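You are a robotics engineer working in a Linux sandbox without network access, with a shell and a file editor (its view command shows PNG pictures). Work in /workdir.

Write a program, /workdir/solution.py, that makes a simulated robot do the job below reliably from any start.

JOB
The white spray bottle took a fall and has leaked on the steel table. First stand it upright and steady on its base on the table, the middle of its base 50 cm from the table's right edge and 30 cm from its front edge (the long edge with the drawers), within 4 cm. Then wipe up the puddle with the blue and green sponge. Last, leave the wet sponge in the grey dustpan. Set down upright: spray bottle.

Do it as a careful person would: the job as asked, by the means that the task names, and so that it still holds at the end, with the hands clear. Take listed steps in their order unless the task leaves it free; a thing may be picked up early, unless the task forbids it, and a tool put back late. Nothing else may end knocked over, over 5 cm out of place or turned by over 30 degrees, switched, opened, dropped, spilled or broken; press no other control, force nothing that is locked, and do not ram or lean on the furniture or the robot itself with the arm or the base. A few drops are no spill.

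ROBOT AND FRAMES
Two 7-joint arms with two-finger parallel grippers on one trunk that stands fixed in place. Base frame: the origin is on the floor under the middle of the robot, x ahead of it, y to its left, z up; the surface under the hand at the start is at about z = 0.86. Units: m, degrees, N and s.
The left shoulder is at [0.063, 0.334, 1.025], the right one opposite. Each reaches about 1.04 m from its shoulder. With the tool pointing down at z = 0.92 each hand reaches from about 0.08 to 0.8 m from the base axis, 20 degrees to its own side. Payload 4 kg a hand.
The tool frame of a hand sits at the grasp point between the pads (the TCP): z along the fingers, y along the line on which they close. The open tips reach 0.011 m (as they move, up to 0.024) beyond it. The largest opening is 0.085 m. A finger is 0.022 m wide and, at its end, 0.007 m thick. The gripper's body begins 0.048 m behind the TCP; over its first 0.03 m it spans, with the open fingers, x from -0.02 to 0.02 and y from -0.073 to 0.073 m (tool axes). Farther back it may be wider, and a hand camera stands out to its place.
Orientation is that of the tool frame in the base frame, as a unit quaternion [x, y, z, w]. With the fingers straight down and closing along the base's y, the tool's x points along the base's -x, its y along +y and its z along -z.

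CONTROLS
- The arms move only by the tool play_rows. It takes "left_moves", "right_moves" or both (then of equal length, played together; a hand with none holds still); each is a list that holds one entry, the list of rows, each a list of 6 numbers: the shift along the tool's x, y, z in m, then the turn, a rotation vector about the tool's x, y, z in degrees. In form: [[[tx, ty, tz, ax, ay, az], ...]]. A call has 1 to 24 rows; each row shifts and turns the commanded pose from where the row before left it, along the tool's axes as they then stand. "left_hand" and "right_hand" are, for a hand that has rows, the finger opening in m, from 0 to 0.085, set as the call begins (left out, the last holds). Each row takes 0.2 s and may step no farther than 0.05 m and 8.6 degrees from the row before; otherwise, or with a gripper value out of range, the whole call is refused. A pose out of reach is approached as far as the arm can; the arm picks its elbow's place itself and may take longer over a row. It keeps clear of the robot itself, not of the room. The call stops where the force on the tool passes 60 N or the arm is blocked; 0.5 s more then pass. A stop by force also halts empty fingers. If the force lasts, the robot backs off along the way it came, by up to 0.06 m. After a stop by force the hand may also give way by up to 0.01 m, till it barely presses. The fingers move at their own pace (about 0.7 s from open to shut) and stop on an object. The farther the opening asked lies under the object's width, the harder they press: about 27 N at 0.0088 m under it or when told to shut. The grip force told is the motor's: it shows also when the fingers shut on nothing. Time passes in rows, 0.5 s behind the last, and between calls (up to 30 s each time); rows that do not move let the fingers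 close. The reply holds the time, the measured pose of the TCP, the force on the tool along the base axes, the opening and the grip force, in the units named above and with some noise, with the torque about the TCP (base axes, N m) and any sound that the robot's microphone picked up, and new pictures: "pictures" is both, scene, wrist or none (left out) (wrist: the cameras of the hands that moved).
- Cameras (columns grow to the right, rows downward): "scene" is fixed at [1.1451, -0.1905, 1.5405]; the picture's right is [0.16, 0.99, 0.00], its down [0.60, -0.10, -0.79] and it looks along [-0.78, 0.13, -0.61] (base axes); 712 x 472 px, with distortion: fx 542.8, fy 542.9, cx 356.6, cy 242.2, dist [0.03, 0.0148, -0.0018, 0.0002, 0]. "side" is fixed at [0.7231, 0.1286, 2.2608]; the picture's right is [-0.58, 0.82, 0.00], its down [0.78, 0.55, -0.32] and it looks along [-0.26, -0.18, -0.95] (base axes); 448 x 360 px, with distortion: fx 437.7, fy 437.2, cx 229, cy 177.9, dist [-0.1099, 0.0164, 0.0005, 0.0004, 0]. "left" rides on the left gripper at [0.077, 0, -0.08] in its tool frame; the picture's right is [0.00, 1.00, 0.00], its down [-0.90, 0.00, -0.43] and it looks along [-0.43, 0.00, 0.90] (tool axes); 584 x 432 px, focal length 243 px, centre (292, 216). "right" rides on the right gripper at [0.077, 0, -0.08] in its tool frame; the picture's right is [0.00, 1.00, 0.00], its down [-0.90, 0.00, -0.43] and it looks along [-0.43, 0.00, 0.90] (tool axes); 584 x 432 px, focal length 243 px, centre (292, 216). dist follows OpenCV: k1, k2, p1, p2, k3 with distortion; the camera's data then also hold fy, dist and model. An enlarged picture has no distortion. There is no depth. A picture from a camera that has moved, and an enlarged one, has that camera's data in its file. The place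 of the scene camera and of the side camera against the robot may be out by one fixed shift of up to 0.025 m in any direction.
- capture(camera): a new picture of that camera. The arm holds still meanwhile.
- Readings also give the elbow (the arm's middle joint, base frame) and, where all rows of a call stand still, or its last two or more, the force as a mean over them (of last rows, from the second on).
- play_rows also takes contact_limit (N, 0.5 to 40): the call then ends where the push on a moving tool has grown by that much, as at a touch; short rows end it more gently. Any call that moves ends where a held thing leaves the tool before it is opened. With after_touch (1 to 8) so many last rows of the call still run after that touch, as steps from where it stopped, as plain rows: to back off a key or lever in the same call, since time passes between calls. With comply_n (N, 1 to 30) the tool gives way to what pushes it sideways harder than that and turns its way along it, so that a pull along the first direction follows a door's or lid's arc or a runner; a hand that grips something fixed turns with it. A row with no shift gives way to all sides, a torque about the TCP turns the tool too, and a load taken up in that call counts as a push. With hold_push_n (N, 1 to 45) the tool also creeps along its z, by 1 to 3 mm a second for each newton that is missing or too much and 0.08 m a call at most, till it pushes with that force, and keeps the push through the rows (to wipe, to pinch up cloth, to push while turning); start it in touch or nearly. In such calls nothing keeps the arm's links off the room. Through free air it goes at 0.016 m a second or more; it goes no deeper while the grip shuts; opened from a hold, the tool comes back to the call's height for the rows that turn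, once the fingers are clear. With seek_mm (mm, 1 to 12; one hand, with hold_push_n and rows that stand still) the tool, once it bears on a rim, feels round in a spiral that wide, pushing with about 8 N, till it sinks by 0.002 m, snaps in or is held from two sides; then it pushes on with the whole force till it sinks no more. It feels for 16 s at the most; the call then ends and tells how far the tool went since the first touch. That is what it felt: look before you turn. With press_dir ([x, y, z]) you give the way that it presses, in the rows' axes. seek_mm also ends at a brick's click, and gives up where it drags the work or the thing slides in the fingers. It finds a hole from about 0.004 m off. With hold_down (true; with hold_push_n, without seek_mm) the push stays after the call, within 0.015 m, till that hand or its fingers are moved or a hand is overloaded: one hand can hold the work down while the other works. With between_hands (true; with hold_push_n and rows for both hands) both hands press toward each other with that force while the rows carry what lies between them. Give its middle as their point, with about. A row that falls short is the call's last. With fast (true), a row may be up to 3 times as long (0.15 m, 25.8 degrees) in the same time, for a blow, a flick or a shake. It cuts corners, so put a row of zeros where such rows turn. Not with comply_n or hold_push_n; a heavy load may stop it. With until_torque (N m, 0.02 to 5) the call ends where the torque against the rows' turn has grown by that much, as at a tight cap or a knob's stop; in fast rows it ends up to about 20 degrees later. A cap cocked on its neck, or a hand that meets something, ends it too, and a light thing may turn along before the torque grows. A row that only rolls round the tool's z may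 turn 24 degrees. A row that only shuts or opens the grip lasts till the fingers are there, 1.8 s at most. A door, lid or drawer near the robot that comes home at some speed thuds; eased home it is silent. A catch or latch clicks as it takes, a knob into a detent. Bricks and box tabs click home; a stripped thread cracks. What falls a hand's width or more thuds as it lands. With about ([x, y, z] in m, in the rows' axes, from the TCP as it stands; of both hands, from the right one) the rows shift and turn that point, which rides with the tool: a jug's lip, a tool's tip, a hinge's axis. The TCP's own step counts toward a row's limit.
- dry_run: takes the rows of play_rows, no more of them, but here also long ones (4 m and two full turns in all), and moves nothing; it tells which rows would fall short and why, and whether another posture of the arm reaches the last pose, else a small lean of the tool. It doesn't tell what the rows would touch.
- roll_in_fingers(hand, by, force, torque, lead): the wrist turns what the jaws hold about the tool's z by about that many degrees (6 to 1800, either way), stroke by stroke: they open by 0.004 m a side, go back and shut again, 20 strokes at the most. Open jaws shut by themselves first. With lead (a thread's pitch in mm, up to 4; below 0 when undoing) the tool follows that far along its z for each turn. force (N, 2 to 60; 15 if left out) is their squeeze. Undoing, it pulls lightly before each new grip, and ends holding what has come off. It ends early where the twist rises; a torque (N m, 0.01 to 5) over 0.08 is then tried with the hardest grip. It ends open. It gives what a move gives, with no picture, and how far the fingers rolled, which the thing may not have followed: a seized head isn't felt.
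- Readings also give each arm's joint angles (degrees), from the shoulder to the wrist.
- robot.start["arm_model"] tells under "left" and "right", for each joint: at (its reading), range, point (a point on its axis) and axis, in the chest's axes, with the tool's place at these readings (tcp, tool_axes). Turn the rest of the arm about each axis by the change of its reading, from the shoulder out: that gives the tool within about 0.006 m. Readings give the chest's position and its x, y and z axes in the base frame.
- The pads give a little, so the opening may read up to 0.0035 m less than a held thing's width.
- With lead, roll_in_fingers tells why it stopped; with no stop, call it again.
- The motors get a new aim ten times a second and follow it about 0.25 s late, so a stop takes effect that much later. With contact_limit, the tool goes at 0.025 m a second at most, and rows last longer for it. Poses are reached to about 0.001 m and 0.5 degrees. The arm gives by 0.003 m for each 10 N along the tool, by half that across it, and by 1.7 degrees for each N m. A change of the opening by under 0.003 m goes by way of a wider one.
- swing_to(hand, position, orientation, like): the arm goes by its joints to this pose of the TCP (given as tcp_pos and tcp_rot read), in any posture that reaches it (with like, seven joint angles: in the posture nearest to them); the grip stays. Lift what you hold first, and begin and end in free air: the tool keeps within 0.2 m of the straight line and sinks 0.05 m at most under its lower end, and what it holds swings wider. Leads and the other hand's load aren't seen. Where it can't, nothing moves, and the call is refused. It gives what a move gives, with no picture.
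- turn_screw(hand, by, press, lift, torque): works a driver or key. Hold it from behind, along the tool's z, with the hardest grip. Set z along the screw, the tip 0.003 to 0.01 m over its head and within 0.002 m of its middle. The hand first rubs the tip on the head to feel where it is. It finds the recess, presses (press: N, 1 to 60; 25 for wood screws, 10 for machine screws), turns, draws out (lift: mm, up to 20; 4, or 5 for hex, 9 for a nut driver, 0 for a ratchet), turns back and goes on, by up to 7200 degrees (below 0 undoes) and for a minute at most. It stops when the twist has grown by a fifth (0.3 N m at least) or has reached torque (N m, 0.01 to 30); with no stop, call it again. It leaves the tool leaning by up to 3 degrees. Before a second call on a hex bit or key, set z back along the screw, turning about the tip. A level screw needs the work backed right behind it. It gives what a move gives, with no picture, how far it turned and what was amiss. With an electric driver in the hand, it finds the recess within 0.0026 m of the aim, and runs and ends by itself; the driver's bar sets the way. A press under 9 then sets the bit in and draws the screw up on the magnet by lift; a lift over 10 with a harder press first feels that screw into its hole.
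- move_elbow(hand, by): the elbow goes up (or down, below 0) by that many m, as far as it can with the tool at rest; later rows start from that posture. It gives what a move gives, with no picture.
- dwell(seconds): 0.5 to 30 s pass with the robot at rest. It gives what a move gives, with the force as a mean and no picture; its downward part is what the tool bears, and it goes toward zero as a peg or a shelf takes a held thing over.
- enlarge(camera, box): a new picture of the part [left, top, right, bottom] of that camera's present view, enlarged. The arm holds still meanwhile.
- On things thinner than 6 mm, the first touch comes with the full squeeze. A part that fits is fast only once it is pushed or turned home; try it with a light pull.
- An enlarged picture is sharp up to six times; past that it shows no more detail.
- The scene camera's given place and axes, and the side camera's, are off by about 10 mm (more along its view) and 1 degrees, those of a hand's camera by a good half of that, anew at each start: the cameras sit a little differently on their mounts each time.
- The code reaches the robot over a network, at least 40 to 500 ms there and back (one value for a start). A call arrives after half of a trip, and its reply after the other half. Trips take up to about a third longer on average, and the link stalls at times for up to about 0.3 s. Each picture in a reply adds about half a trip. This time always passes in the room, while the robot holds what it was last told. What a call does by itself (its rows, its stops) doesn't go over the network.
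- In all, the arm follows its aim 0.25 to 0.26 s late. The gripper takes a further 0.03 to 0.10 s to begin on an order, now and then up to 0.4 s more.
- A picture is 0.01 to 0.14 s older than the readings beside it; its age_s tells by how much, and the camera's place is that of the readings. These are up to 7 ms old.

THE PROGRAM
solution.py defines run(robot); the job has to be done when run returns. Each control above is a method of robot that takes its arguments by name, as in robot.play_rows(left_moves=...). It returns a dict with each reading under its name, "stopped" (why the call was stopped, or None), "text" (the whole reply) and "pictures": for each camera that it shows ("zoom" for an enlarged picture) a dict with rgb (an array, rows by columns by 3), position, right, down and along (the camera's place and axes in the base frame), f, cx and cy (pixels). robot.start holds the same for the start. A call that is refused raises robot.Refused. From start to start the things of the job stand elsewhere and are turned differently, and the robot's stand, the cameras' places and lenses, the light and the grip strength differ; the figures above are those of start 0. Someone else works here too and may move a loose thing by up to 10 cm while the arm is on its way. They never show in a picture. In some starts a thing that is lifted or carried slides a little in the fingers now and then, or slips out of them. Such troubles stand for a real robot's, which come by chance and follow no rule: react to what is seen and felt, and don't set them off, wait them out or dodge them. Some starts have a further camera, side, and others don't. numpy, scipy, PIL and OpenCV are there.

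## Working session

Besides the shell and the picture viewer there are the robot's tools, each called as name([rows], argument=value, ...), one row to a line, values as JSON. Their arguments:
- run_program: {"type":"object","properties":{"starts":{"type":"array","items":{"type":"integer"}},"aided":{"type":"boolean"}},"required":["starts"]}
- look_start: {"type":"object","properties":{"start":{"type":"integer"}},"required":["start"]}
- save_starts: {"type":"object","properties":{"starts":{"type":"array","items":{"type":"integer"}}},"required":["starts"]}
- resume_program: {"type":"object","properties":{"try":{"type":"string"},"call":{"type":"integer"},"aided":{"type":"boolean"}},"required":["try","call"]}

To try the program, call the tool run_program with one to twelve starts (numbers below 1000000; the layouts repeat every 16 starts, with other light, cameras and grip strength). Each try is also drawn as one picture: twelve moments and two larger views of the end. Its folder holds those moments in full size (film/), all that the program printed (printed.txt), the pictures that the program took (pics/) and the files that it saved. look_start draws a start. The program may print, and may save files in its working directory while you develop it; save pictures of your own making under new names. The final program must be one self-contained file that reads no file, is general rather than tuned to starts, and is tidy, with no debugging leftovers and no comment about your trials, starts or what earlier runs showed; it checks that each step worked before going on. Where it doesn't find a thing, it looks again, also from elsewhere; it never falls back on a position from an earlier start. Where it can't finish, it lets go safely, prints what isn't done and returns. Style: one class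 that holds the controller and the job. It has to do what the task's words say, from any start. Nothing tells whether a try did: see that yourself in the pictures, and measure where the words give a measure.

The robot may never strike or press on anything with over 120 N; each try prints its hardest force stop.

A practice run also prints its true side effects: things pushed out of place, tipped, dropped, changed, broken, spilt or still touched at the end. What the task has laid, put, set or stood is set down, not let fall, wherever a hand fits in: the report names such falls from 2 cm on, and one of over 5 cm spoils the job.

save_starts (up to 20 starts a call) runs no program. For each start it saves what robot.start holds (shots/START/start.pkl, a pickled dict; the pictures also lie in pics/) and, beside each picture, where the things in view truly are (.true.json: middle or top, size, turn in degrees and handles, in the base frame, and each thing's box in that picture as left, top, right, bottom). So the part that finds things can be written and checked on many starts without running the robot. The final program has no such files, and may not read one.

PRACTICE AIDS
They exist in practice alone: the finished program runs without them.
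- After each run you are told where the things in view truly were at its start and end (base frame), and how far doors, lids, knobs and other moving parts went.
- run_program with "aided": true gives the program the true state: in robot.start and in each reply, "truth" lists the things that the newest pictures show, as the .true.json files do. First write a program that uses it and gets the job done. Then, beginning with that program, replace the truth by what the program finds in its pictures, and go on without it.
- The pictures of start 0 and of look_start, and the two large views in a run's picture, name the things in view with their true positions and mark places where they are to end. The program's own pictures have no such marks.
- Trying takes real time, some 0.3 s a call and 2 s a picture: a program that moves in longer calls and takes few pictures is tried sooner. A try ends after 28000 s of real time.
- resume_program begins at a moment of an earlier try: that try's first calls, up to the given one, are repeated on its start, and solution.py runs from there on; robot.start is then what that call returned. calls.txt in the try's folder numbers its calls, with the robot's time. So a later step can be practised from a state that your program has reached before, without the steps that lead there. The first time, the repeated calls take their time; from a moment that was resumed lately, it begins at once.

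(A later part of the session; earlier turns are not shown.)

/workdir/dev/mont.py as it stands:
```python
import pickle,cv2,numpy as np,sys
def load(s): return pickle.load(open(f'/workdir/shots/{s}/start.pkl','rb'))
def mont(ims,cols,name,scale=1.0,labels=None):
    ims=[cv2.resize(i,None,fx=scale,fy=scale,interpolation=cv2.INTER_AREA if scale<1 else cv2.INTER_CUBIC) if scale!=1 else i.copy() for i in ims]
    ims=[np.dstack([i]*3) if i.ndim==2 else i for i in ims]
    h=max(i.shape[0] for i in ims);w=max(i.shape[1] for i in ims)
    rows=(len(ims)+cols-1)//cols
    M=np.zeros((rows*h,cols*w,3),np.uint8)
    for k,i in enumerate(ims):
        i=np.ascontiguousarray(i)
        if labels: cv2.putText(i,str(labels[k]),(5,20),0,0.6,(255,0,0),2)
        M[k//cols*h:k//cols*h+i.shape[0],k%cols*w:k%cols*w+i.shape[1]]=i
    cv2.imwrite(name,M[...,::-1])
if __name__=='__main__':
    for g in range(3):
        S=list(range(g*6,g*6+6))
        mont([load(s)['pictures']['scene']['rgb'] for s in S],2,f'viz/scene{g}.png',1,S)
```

View /workdir/viz/scene0.png

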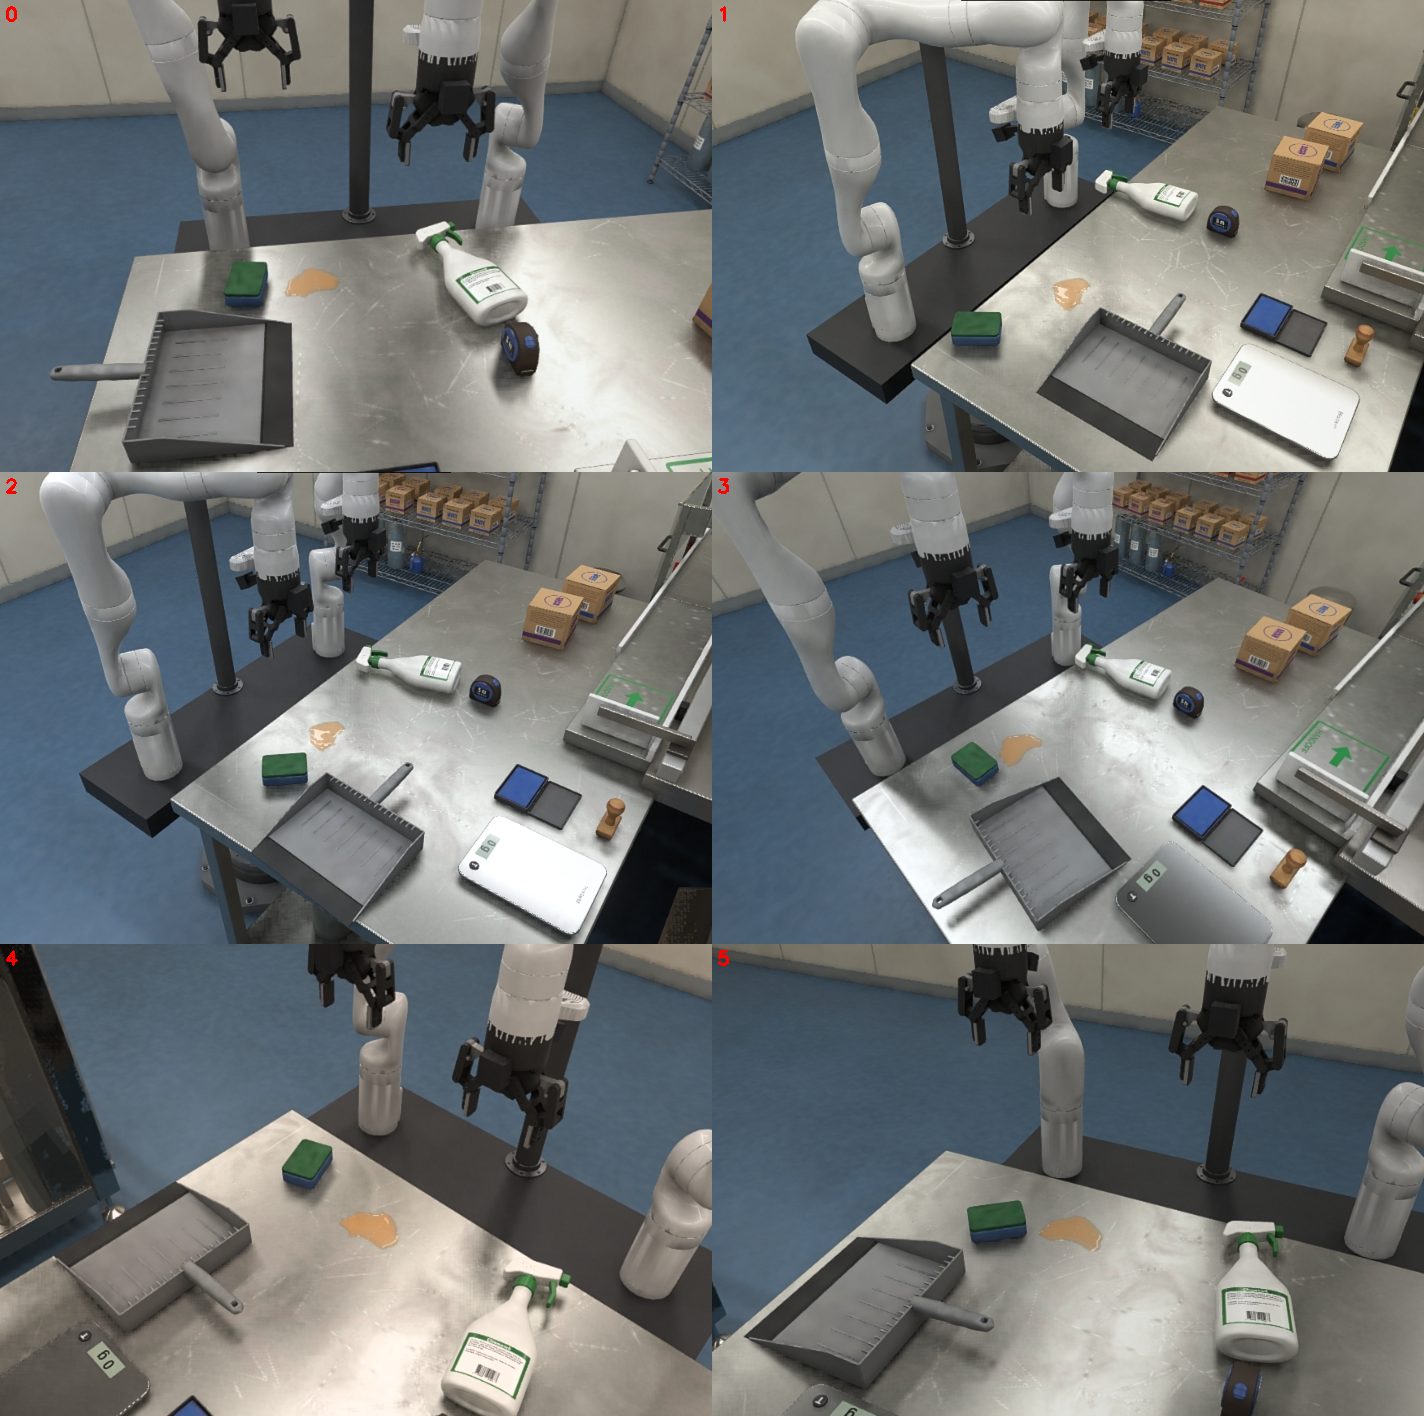

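View /workdir/viz/scene1.png

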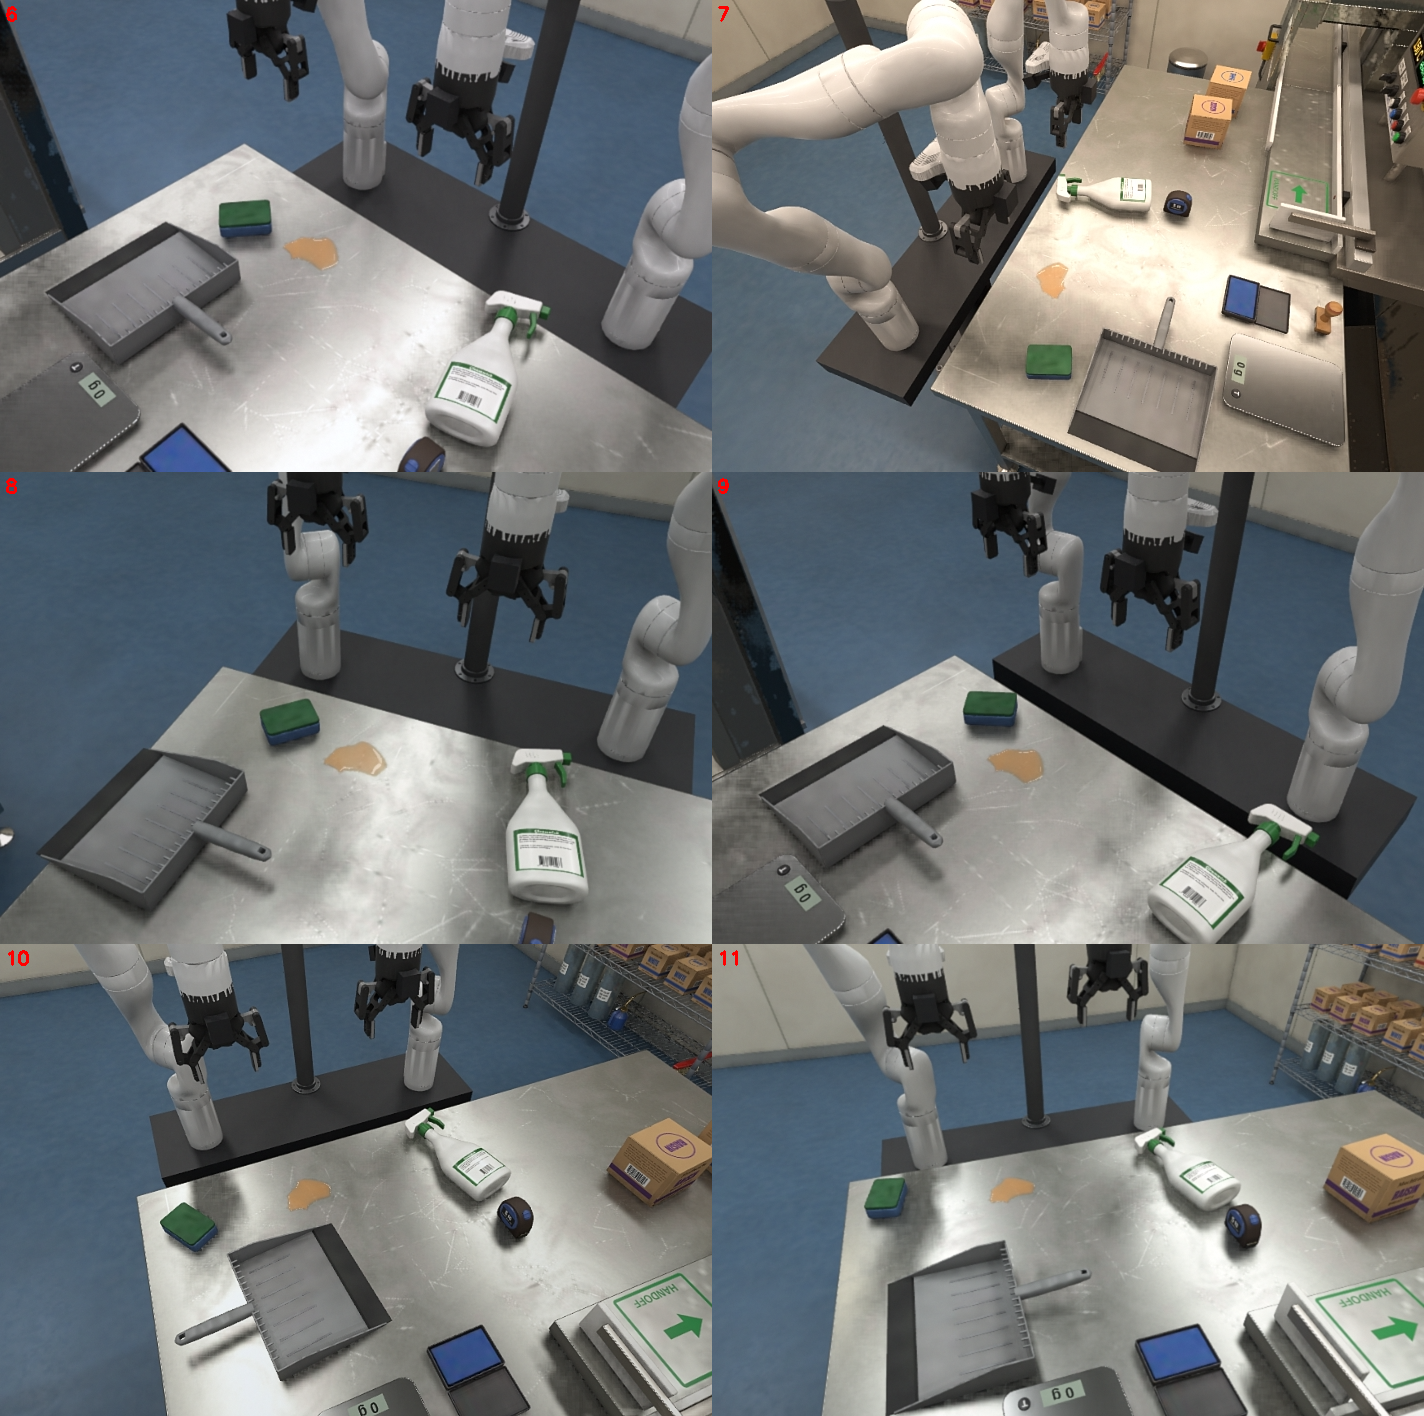

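View /workdir/viz/scene2.png

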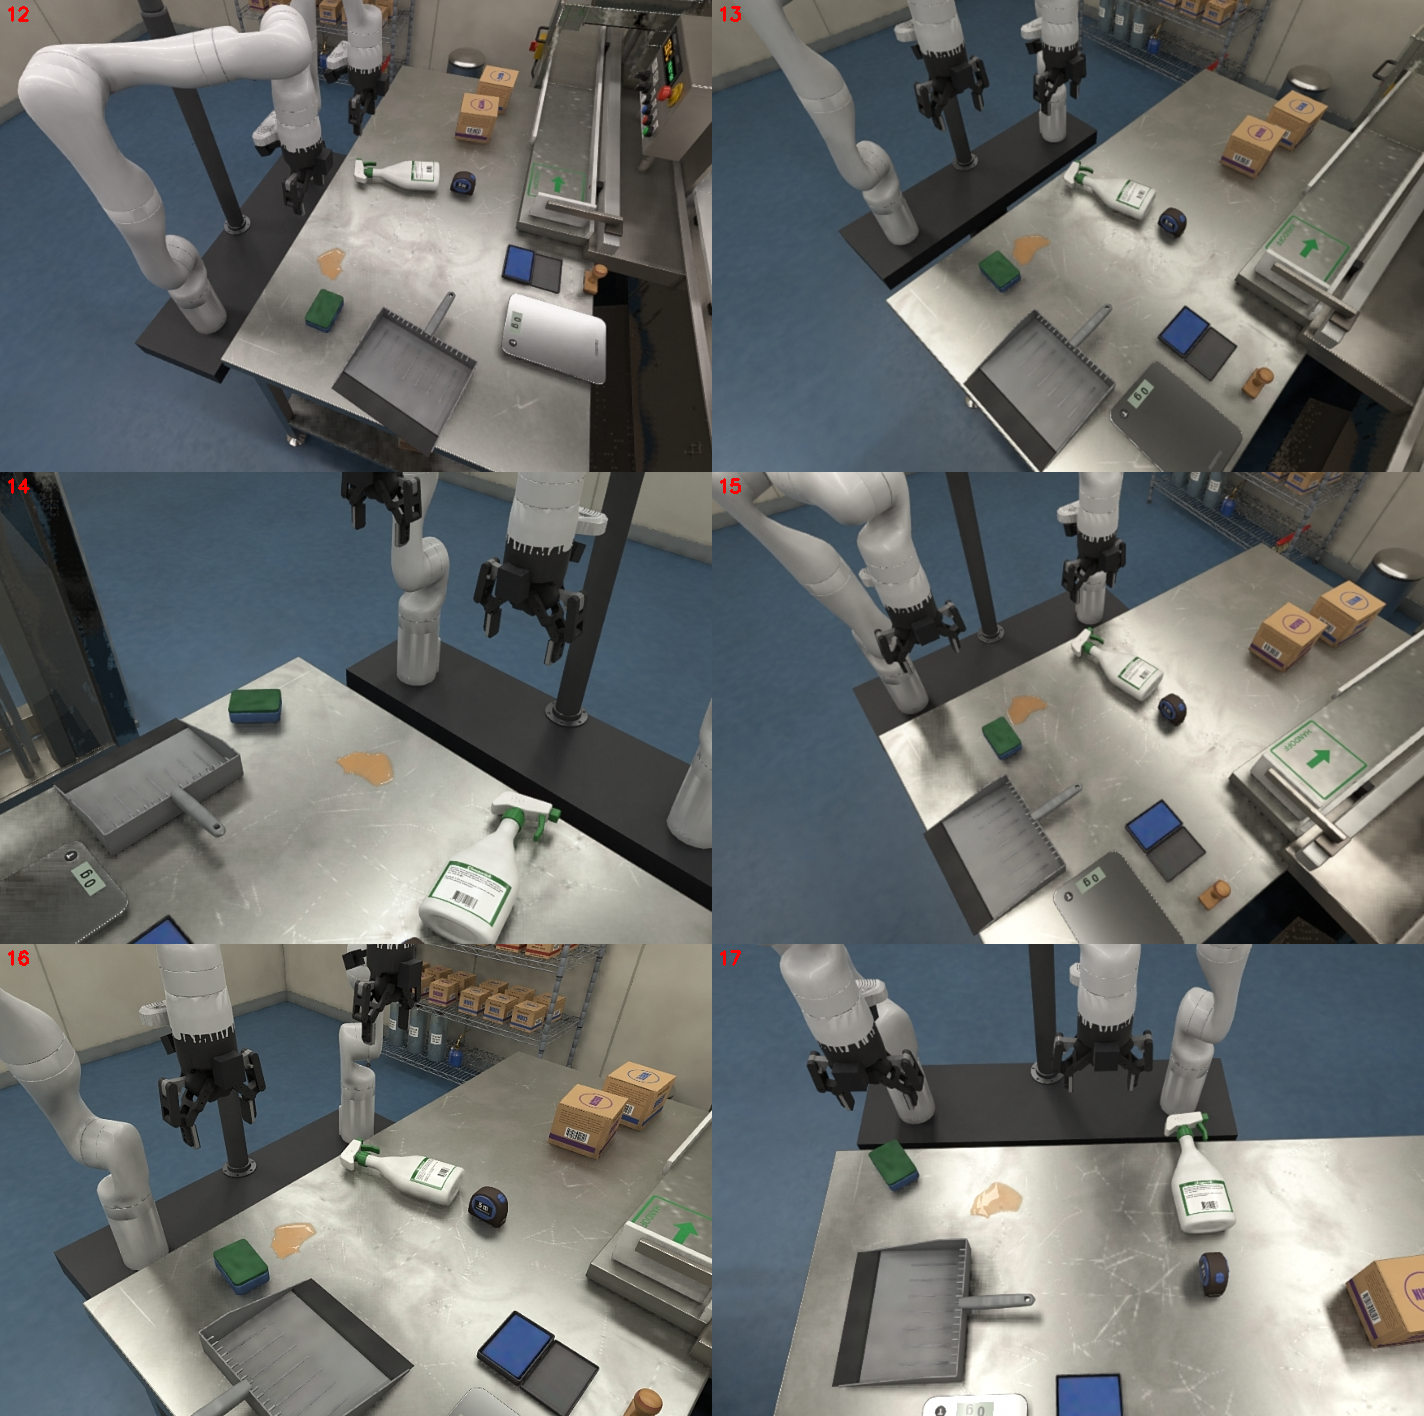

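```bash
cd /workdir; python3 -c "
import sys; sys.path.insert(0,'dev')
from mont import *
S=[1,2,3,4,7,9]
mont([load(s)['pictures']['right']['rgb'] for s in S],3,'viz/r.png',1,S)
mont([load(s)['pictures']['left']['rgb'] for s in S],3,'viz/l.png',1,S)
for s in range(20):
    p=load(s)['pictures']
    print(s,[(k,p[k]['f'],p[k]['cx'],p[k]['cy'],p[k].get('dist')) for k in ('left','right')])
"; cat shots/1/pics/000_left.true.json; echo;  cat shots/0/pics/000_side.true.json; cat shots/0/pics/000_right.true.json
```

```text
0 [('left', 242.8, 292.0, 216.0, None), ('right', 242.8, 292.0, 216.0, None)]
1 [('left', 242.8, 292.0, 216.0, None), ('right', 242.8, 292.0, 216.0, None)]
2 [('left', 242.8, 292.0, 216.0, None), ('right', 242.8, 292.0, 216.0, None)]
3 [('left', 242.8, 292.0, 216.0, None), ('right', 242.8, 292.0, 216.0, None)]
4 [('left', 242.8, 292.0, 216.0, None), ('right', 242.8, 292.0, 216.0, None)]
5 [('left', 242.8, 292.0, 216.0, None), ('right', 242.8, 292.0, 216.0, None)]
6 [('left', 242.8, 292.0, 216.0, None), ('right', 242.8, 292.0, 216.0, None)]
7 [('left', 242.8, 292.0, 216.0, None), ('right', 242.8, 292.0, 216.0, None)]
8 [('left', 242.8, 292.0, 216.0, None), ('right', 242.8, 292.0, 216.0, None)]
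9 [('left', 242.8, 292.0, 216.0, None), ('right', 242.8, 292.0, 216.0, None)]
10 [('left', 242.8, 292.0, 216.0, None), ('right', 242.8, 292.0, 216.0, None)]
11 [('left', 242.8, 292.0, 216.0, None), ('right', 242.8, 292.0, 216.0, None)]
12 [('left', 242.8, 292.0, 216.0, None), ('right', 242.8, 292.0, 216.0, None)]
13 [('left', 242.8, 292.0, 216.0, None), ('right', 242.8, 292.0, 216.0, None)]
14 [('left', 242.8, 292.0, 216.0, None), ('right', 242.8, 292.0, 216.0, None)]
15 [('left', 242.8, 292.0, 216.0, None), ('right', 242.8, 292.0, 216.0, None)]
16 [('left', 242.8, 292.0, 216.0, None), ('right', 242.8, 292.0, 216.0, None)]
17 [('left', 242.8, 292.0, 216.0, None), ('right', 242.8, 292.0, 216.0, None)]
18 [('left', 242.8, 292.0, 216.0, None), ('right', 242.8, 292.0, 216.0, None)]
19 [('left', 242.8, 292.0, 216.0, None), ('right', 242.8, 292.0, 216.0, None)]
{"time_s": 0.0, "things": [{"name": "spray bottle", "centre": [0.345, 0.3, 0.887], "size": [0.111, 0.058, 0.27], "yaw": -86.0, "tilt": 91, "foot_top_z": [0.855, 0.92], "box": [359, 50, 455, 241]}, {"name": "buffer table", "top": [0.65, 0.26, 0.86], "size": [1.36, 0.35], "yaw": -90.0}, {"name": "sponge", "centre": [0.313, -0.315, 0.876], "corners": [[0.367, -0.314, 0.863], [0.333, -0.265, 0.877], [0.259, -0.316, 0.889], [0.293, -0.365, 0.877]], "top_z": 0.892, "box": [0, 102, 46, 170]}, {"name": "dustpan", "top": [0.62, -0.23, 0.865], "size": [0.143, 0.202], "yaw": -90.0}, {"name": "spray bottle trigger", "centre": [0.253, 0.33, 0.885], "handles": [[0.257, 0.337, 0.885]], "moves": "turns", "axis": [0.01, -0.03, -1.0], "pivot": [0.23, 0.324, 0.885], "now": -0.0, "shut_open": [0.0, 20.0], "box": [427, 71, 440, 109]}, {"name": "dustpan", "centre": [0.62, -0.192, 0.892], "size": [0.343, 0.245, 0.064], "yaw": -90.0, "tilt": 0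, "foot_top_z": [0.86, 0.924], "handles": [[0.62, -0.073, 0.909]], "box": [32, 233, 170, 336]}, {"name": "tape measure", "centre": [0.571, 0.3, 0.893], "size": [0.072, 0.032, 0.067], "yaw": 1.0, "tilt": 1, "foot_top_z": [0.86, 0.927], "box": [363, 252, 388, 296]}, {"name": "supply drawer", "centre": [0.425, -0.09, 0.743], "handles": [[0.242, -0.09, 0.75]], "moves": "slides", "axis": [-1.0, 0.0, 0.0], "now": 0.0, "shut_open": [0.0, 0.36], "box": [128, 82, 219, 95]}]}
{"time_s": 0.0, "things": [{"name": "spray bottle", "centre": [0.37, 0.132, 0.888], "size": [0.111, 0.058, 0.27], "yaw": -75.0, "tilt": 91, "foot_top_z": [0.855, 0.92], "box": [264, 187, 322, 273]}, {"name": "buffer table", "top": [0.6, 0.21, 0.86], "size": [1.36, 0.35], "yaw": -90.0}, {"name": "sponge", "centre": [0.349, -0.273, 0.876], "corners": [[0.398, -0.251, 0.877], [0.31, -0.236, 0.889], [0.3, -0.295, 0.863], [0.388, -0.31, 0.863]], "top_z": 0.892, "box": [178, 139, 211, 172]}, {"name": "dustpan", "top": [0.563, -0.335, 0.865], "size": [0.143, 0.202], "yaw": 88.0}, {"name": "tape measure", "centre": [0.581, 0.16, 0.893], "size": [0.072, 0.032, 0.067], "yaw": 1.0, "tilt": 1, "foot_top_z": [0.86, 0.927], "box": [253, 276, 274, 302]}, {"name": "spray bottle trigger", "centre": [0.273, 0.145, 0.888], "handles": [[0.277, 0.153, 0.888]], "moves": "turns", "axis": [0.0, 0.04, -1.0], "pivot": [0.252, 0.135, 0.887], "now": -0.0, "shut_open": [0.0, 20.0], "box": [310, 199, 315, 213]}]}{"time_s": 0.0, "things": [{"name": "spray bottle", "centre": [0.37, 0.132, 0.888], "size": [0.111, 0.058, 0.27], "yaw": -75.0, "tilt": 91, "foot_top_z": [0.855, 0.92], "box": [451, 101, 531, 254]}, {"name": "buffer table", "top": [0.6, 0.21, 0.86], "size": [1.36, 0.35], "yaw": -90.0}, {"name": "sponge", "centre": [0.349, -0.273,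 0.876], "corners": [[0.398, -0.251, 0.877], [0.31, -0.236, 0.889], [0.3, -0.295, 0.863], [0.388, -0.31, 0.863]], "top_z": 0.892, "box": [248, 143, 289, 201]}, {"name": "dustpan", "top": [0.563, -0.335, 0.865], "size": [0.143, 0.202], "yaw": 88.0}, {"name": "tape measure", "centre": [0.581, 0.16, 0.893], "size": [0.072, 0.032, 0.067], "yaw": 1.0, "tilt": 1, "foot_top_z": [0.86, 0.927], "box": [448, 256, 486, 295]}, {"name": "spray bottle trigger", "centre": [0.273, 0.145, 0.888], "handles": [[0.277, 0.153, 0.888]], "moves": "turns", "axis": [0.0, 0.04, -1.0], "pivot": [0.252, 0.135, 0.887], "now": -0.0, "shut_open": [0.0, 20.0], "box": [507, 118, 520, 145]}]}
```

View /workdir/viz/r.png

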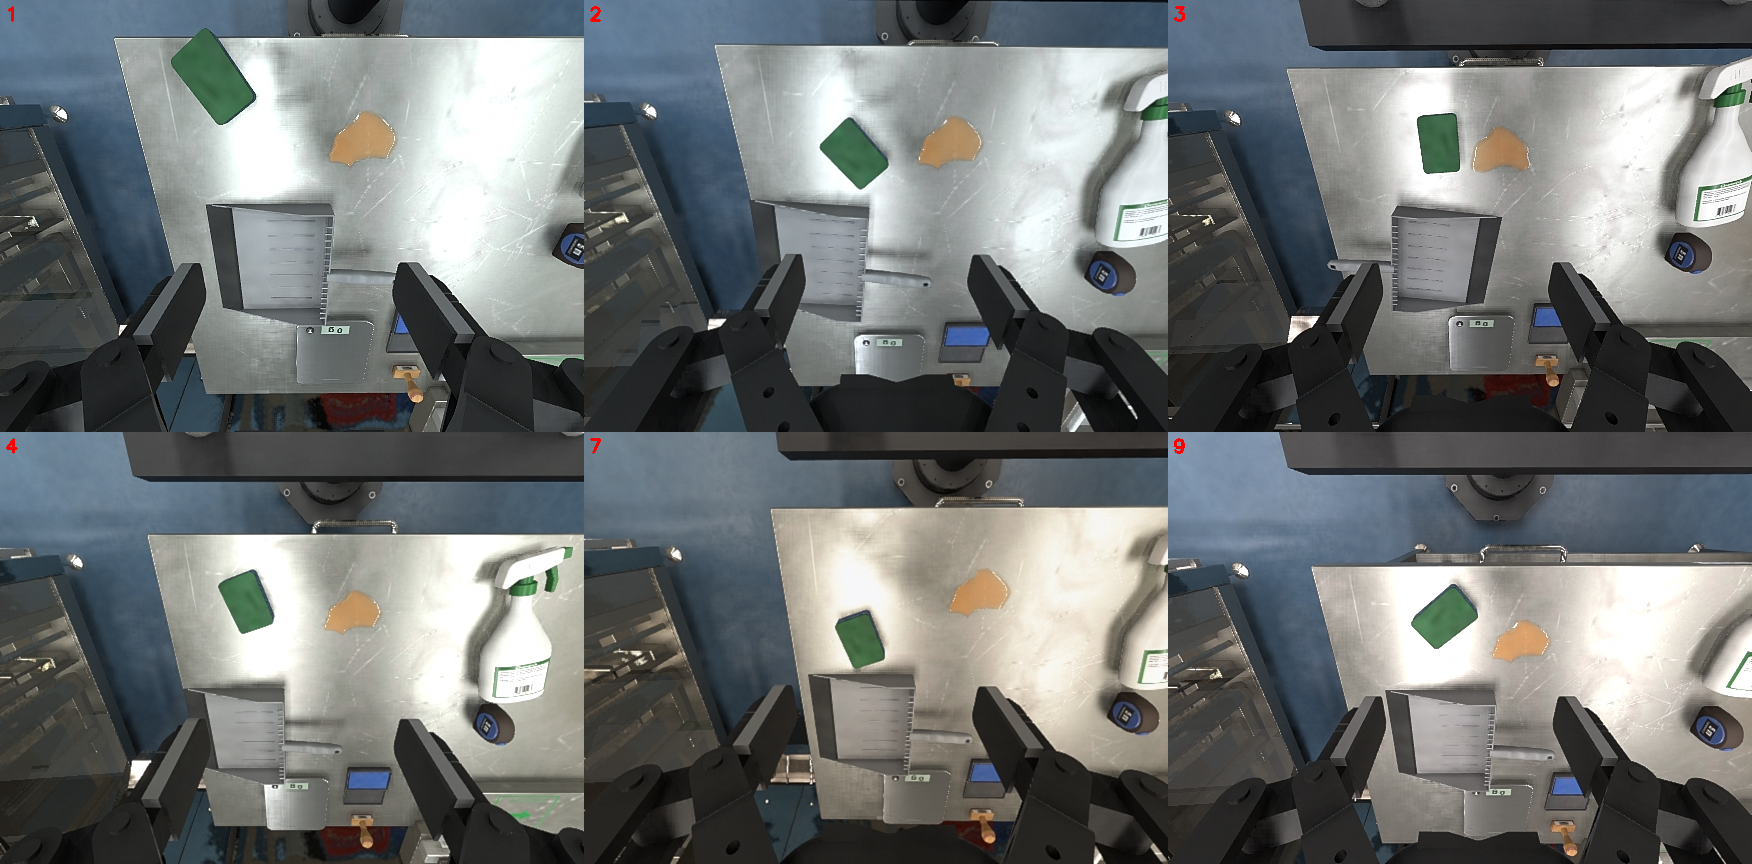

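View /workdir/viz/l.png

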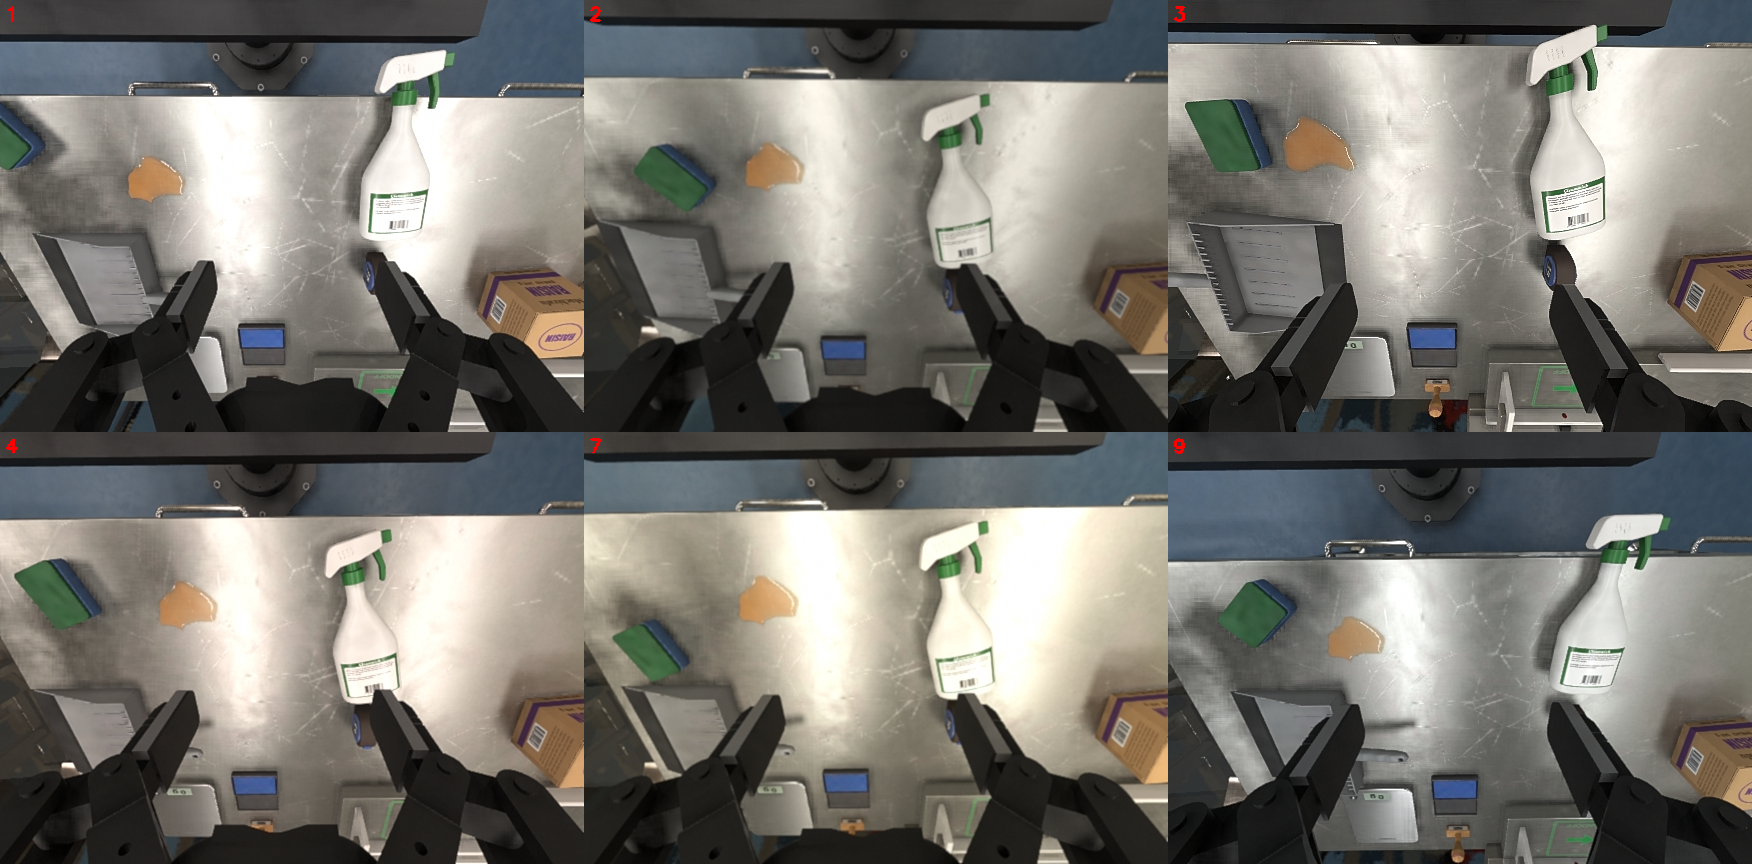

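```bash
cd /workdir; cat > dev/base.py <<'E'
import numpy as np, pickle, cv2
from scipy.spatial.transform import Rotation as Rot
np.set_printoptions(precision=4,suppress=True,linewidth=160)
def down(yaw=0.0):
    return Rot.from_euler('z',yaw,degrees=True)*Rot.from_quat([0,1,0,0])
class Base:
    def __init__(s,robot):
        s.robot=robot; s.last=dict(robot.start); s.n=0; s.truth={}
        s.take(robot.start)
    def take(s,r):
        s.last.update(r)
        t=r.get('truth')
        if t is not None:
            if isinstance(t,dict): t=t.get('things',t)
            for th in t:
                s.truth.setdefault(th['name'],{}).update(th)
        return r
    def pose(s,h): return np.array(s.last[h+'_tcp_pos']),Rot.from_quat(s.last[h+'_tcp_rot'])
    def rows(s,h,targets,step=0.04,turn=7):
        p,R=s.pose(h); out=[]
        for q,Q in targets:
            q=np.array(q,float); Q=R if Q is None else Q
            rv=(R.inv()*Q).as_rotvec()
            n=max(1,int(np.ceil(max(np.linalg.norm(q-p)/step,np.degrees(np.linalg.norm(rv))/turn))))
            for i in range(n):
                Ri=R*Rot.from_rotvec(rv*i/n)
                out.append([*map(float,Ri.inv().apply((q-p)/n)),*map(float,np.degrees(rv/n))])
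            p,R=q,Q
        return out
    def play(s,h,rows,gap=None,**kw):
        for i in range(0,len(rows),24):
            a={h+'_moves':[rows[i:i+24]]}
            if gap is not None: a[h+'_hand']=gap
            r=s.take(s.robot.play_rows(**a,**kw))
            if r['stopped']: print('STOP',r['stopped']); break
        return r
    def go(s,h,p,R=None,gap=None,step=0.04,turn=7,**kw):
        return s.play(h,s.rows(h,[(p,R)],step,turn),gap,**kw)
    def grip(s,h,gap,n=3,**kw): return s.play(h,[[0]*6]*n,gap,**kw)
    def show(s,h,tag=''):
        L=s.last
        print(tag,'t',L['clock'],'p',L[h+'_tcp_pos'],'q',L[h+'_tcp_rot'],'F',L[h+'_wrist_force'],'T',L[h+'_wrist_torque'],'gap',L[h+'_finger_gap'],L[h+'_gripper_force'],'j',L[h+'_joint angles'])
    def snap(s,cam,tag,box=None):
        r=s.take(s.robot.capture(camera=cam) if box is None else s.robot.enlarge(camera=cam,box=box))
        pickle.dump(r,open(f'{tag}.pkl','wb')); return r
E
cat > dev/e1.py <<'E'
def run(robot):
    b=Base(robot)
    print(type(robot.start['truth']), str(robot.start['truth'])[:300])
    T=b.truth['spray bottle']; c=np.array(T['centre']); a=T['yaw']+90
    u=np.array([np.cos(np.radians(a)),np.sin(np.radians(a)),0]); v=np.array([-u[1],u[0],0])
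    R=down(a)
    # camera looking straight down
    Rc=R*Rot.from_euler('y',25.5,degrees=True)
    cam=c+[0,0,0.30]
    r=b.go('left',cam-Rc.apply([0.077,0,-0.08]),Rc); b.show('left'); print(r['text'])
    r=b.snap('left','top'); print({k:v for k,v in r['pictures']['left'].items() if k!='rgb'})
    r=b.snap('left','topz',[172,86,412,346]); print({k:(v if k!='rgb' else v.shape) for k,v in r['pictures']['zoom'].items()})
    cam=c-0.09*u+[0,0,0.22]
    b.go('left',cam-Rc.apply([0.077,0,-0.08]),Rc)
    r=b.snap('left','neckz',[192,126,392,306])
    sp=np.array(b.truth['sponge']['centre'])
    Rc=down(0)*Rot.from_euler('y',25.5,degrees=True)
    cam=np.array([0.56,-0.335,1.25])
    b.go('right',cam-Rc.apply([0.077,0,-0.08]),Rc); b.show('right')
    b.snap('right','pan'); b.snap('right','panz',[112,86,432,326])
    cam=np.array([0.35,-0.2,1.15])
    b.go('right',cam-Rc.apply([0.077,0,-0.08]),Rc); b.show('right')
    b.snap('right','pud'); b.snap('right','pudz',[172,126,412,306])
E
cat dev/base.py dev/e1.py > solution.py
```

```text
(no output)
```

run_program(starts=[0], aided=true)

```text
start 0: the program ran to its end; ended at 10 s after 11 calls; force stops 0; side effects: sponge was laid on the spill, not wiped over it; picture: runs/002_start0/film.png
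truly, at the start (base frame, m): spray bottle middle [0.37, 0.132, 0.888], turned -75.0 degrees; buffer table top [0.6, 0.21, 0.86], turned -90.0 degrees; sponge middle [0.349, -0.273, 0.876]; dustpan top [0.563, -0.335, 0.865], turned 88.0 degrees; tape measure middle [0.581, 0.16, 0.893], turned 1.0 degrees; spray bottle trigger middle [0.273, 0.145, 0.888], turned to -0.0 degrees (shut 0.0, open 20.0)
truly, at the end (base frame, m): spray bottle middle [0.37, 0.132, 0.888], turned -75.0 degrees; buffer table top [0.6, 0.21, 0.86], turned -90.0 degrees; sponge middle [0.349, -0.273, 0.876]; dustpan top [0.563, -0.335, 0.865], turned 88.0 degrees; spray bottle trigger middle [0.273, 0.145, 0.888], turned to -0.0 degrees (shut 0.0, open 20.0); dustpan middle [0.562, -0.373, 0.892], turned 88.0 degrees; tape measure middle [0.581, 0.16, 0.893], turned 1.0 degrees
truly, parts that move: spray bottle trigger turns from 0 (shut) to 20 (open) degrees: -0 at the start, -0 to -0 on the way, -0 at the end; supply drawer slides from 0 (shut) to 360 (open) mm: 0 at the start, 0 to 0 on the way, 0 at the end
<class 'list'> [{'name': 'spray bottle', 'centre': [0.37, 0.132, 0.888], 'size': [0.111, 0.058, 0.27], 'yaw': -75.0, 'tilt': 91, 'foot_top_z': [0.855, 0.92]}, {'name': 'buffer table', 'top': [0.6, 0.21, 0.86], 'size': [1.36, 0.35], 'yaw': -90.0}, {'name': 'sponge', 'centre': [0.349, -0.273, 0.876], 'corners': [[0.
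 t 1.6 p [0.4024, 0.1417, 1.0831] q [-0.128, 0.967, -0.032, -0.217] F [0.5, 0.2, 0.7] T [0.01, -0.04, 0.0] gap 0.0851 0.1 j [15.5, 25.8, -3.7, 71.9, -13.0, 103.2, 145.1]
clock: 1.6
left_tcp_pos: [0.4024, 0.1417, 1.0831]
left_tcp_rot: [-0.128, 0.967, -0.032, -0.217]
left_wrist_force: [0.5, 0.2, 0.7]
left_wrist_torque: [0.01, -0.04, 0.0]
left_finger_gap: 0.0851
left_gripper_force: 0.1
left_joint angles: [15.5, 25.8, -3.7, 71.9, -13.0, 103.2, 145.1]
left_elbow: [0.2395, 0.2852, 1.4039]
right_tcp_pos: [0.3028, -0.2236, 1.2358]
right_tcp_rot: [0.0, 1.0, 0.0, 0.0]
right_wrist_force: [-0.3, -0.1, -0.1]
right_wrist_torque: [0.04, 0.0, -0.01]
right_finger_gap: 0.0853
right_gripper_force: 0.0
right_joint angles: [92.0, -11.2, 52.4, 77.0, 9.4, 109.7, 143.1]
right_elbow: [0.0702, -0.4044, 1.441]
left joints allow a turn about the tool's z of: [90.0, -350.0]
chest position: [-0.0001, -0.0002, 1.0248]
chest axes: [[1.0, 0.0, 0.0001], [0.0, 1.0, 0.0001], [-0.0001, -0.0001, 1.0]]
{'position': array([0.3691, 0.1327, 1.1881]), 'right': array([-0.2619,  0.965 , -0.0046]), 'down': array([0.965 , 0.2619, 0.0025]), 'along': array([ 0.0036, -0.0038, -1.    ]), 'f': 242.8, 'cx': 292.0, 'cy': 216.0, 'age_s': 0.098}
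{'position': array([0.3691, 0.1324, 1.1881]), 'right': array([-0.2608,  0.9653, -0.0039]), 'down': array([0.9653, 0.2608, 0.0029]), 'along': array([ 0.0038, -0.0029, -1.    ]), 'f': 403.4, 'cx': 292.0, 'cy': 216.0, 'age_s': 0.087, 'rgb': (432, 584, 3)}
 t 6.8 p [0.4587, -0.285, 1.1887] q [0.002, 0.993, 0.001, -0.114] F [0.7, -0.6, -0.1] T [0.03, 0.02, 0.01] gap 0.0853 0.0 j [5.9, 23.3, 1.3, 52.2, -1.9, 117.5, 174.4]
 t 9.1 p [0.3836, -0.1973, 1.0447] q [0.0, 0.976, -0.001, -0.22] F [-0.1, -0.3, 0.4] T [-0.03, 0.01, 0.01] gap 0.0853 0.0 j [13.7, 24.3, -3.6, 81.3, -5.8, 98.8, 163.0]
```

```bash
cd /workdir; ls -R runs/002_start0 | head -60; cat runs/002_start0/calls.txt; python3 -c "
import sys; sys.path.insert(0,'dev')
from mont import *
import glob
ims=[]
for t in ['top','topz','neckz','pan','panz','pudz']:
    r=pickle.load(open(glob.glob(f'runs/002_start0/**/{t}.pkl',recursive=True)[0],'rb'))
    ims.append(list(r['pictures'].values())[0]['rgb'])
mont(ims,3,'viz/a.png')
"
```

```text
runs/002_start0:
calls.txt
film
film.png
neckz.pkl
pan.pkl
panz.pkl
pics
printed.txt
pud.pkl
pudz.pkl
solution.py
top.pkl
topz.pkl

runs/002_start0/film:
00_0s.png
01_0s.png
02_0s.png
03_7s.png
04_7s.png
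05_7s.png
06_7s.png
07_7s.png
08_7s.png
09_10s.png
10_10s.png
11_10s.png

runs/002_start0/pics:
000_left.json
000_left.png
000_right.json
000_right.png
000_scene.json
000_scene.png
000_side.json
000_side.png
002_left.json
002_left.png
003_zoom.json
003_zoom.png
005_zoom.json
005_zoom.png
008_right.json
008_right.png
009_zoom.json
009_zoom.png
011_right.json
011_right.png
012_zoom.json
012_zoom.png
1 1.6 s play_rows
2 1.8 s capture
3 2.1 s enlarge
4 3.5 s play_rows
5 3.7 s enlarge
6 6.8 s play_rows
7 7.0 s capture
8 7.3 s enlarge
9 9.1 s play_rows
10 9.3 s capture
11 9.6 s enlarge
```

View /workdir/viz/a.png

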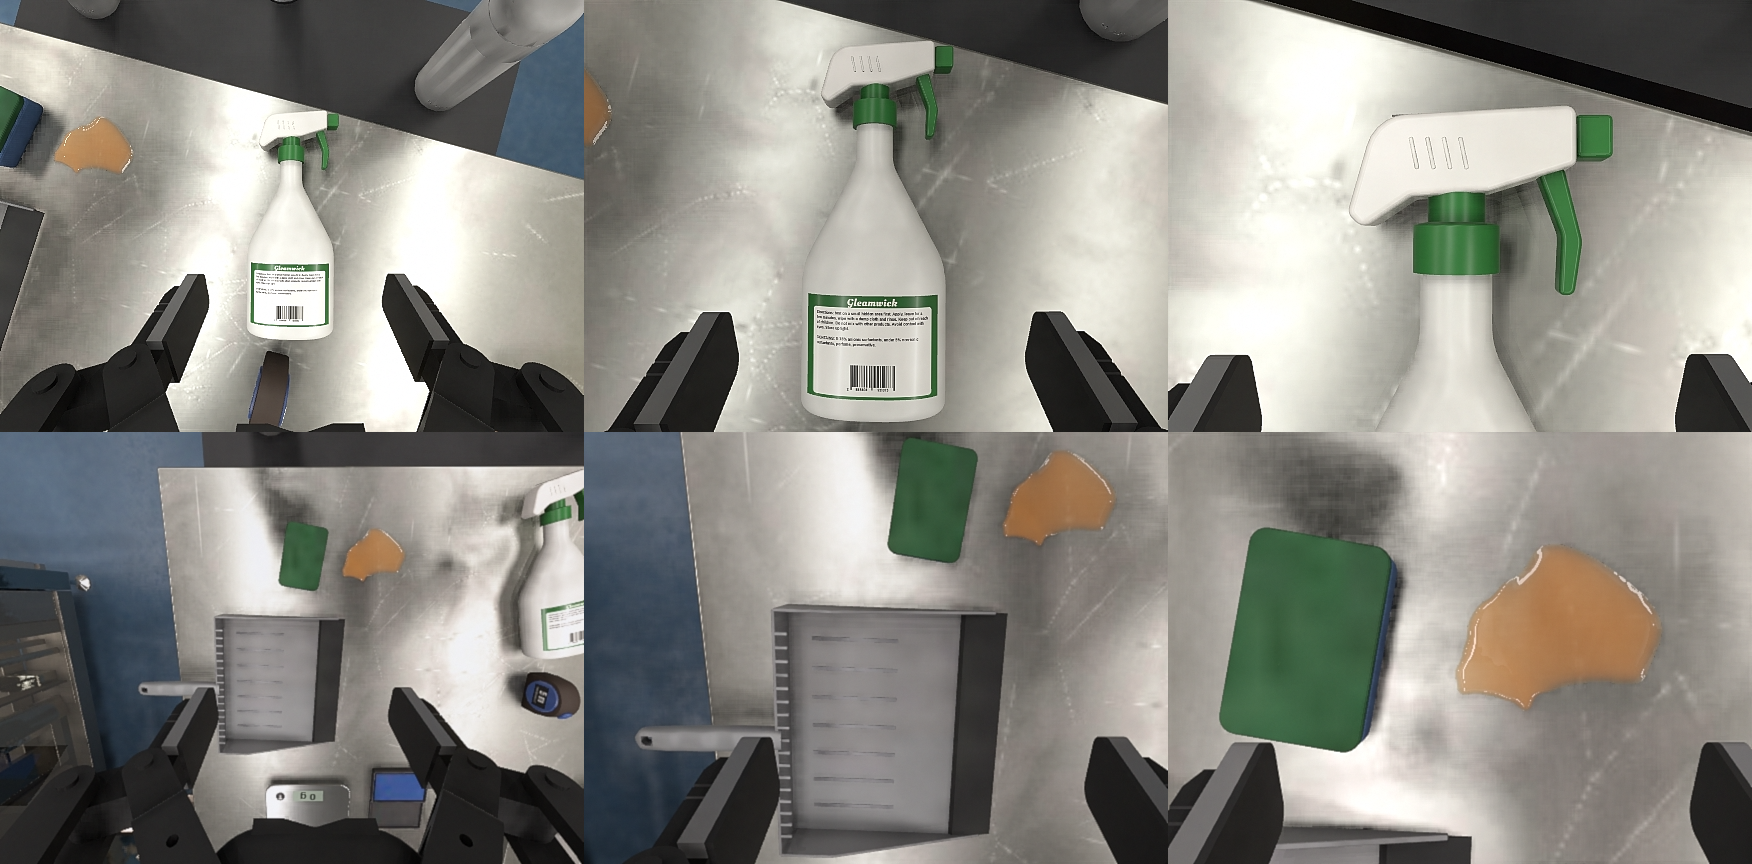

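```bash
cd /workdir; cat > dev/geo.py <<'E'
import numpy as np, cv2, pickle, glob, json
from mont import *
def project(pic,P):
    d=np.asarray(P,float)-pic['position']
    z=d@pic['along']; x=(d@pic['right'])/z; y=(d@pic['down'])/z
    if pic.get('dist') is not None:
        k1,k2,p1,p2,k3=pic['dist']; r=x*x+y*y; g=1+r*(k1+r*(k2+r*k3))
        x,y=x*g+2*p1*x*y+p2*(r+2*x*x),y*g+p1*(r+2*y*y)+2*p2*x*y
    return np.stack([pic['f']*x+pic['cx'],pic.get('fy',pic['f'])*y+pic['cy']],-1)
def ortho(pic,o,u,v,ur,vr,res):
    a=np.arange(ur[0],ur[1],res); b=np.arange(vr[0],vr[1],res)
    P=np.asarray(o)+a[:,None,None]*np.asarray(u)+b[None,:,None]*np.asarray(v)
    uv=project(pic,P).astype(np.float32)-0.5
    return cv2.remap(pic['rgb'],uv[...,0],uv[...,1],cv2.INTER_LINEAR)
def grid(im,ur,vr,res,step=0.01):
    im=im.copy(); g=im.copy()
    for a in np.arange(np.ceil(ur[0]/step),ur[1]/step)*step:
        y=int(round((a-ur[0])/res)); cv2.line(g,(0,y),(im.shape[1],y),(255,0,0),1); cv2.putText(im,'%d'%round(a*1000),(0,y),0,0.35,(255,255,0))
    for a in np.arange(np.ceil(vr[0]/step),vr[1]/step)*step:
        x=int(round((a-vr[0])/res)); cv2.line(g,(x,0),(x,im.shape[0]),(255,0,0),1); cv2.putText(im,'%d'%round(a*1000),(x-8,10),0,0.35,(255,255,0))
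    return cv2.addWeighted(im,0.75,g,0.25,0)
def pk(run,tag):
    r=pickle.load(open(glob.glob(f'/workdir/runs/{run}*/{tag}.pkl')[0],'rb')); return list(r['pictures'].values())[0]
E
cd dev; python3 -c "
from geo import *
a=np.radians(15);u=np.array([np.cos(a),np.sin(a),0]);v=np.array([-u[1],u[0],0])
ims=[]
ur=(-0.15,0.15);vr=(-0.08,0.08);res=0.0003
for t in ['topz','neckz']:
    ims.append(grid(ortho(pk('002',t),[0.37,0.132,0.888],u,v,ur,vr,res),ur,vr,res))
mont(ims,2,'../viz/a.png')
"
```

```text
(no output)
```

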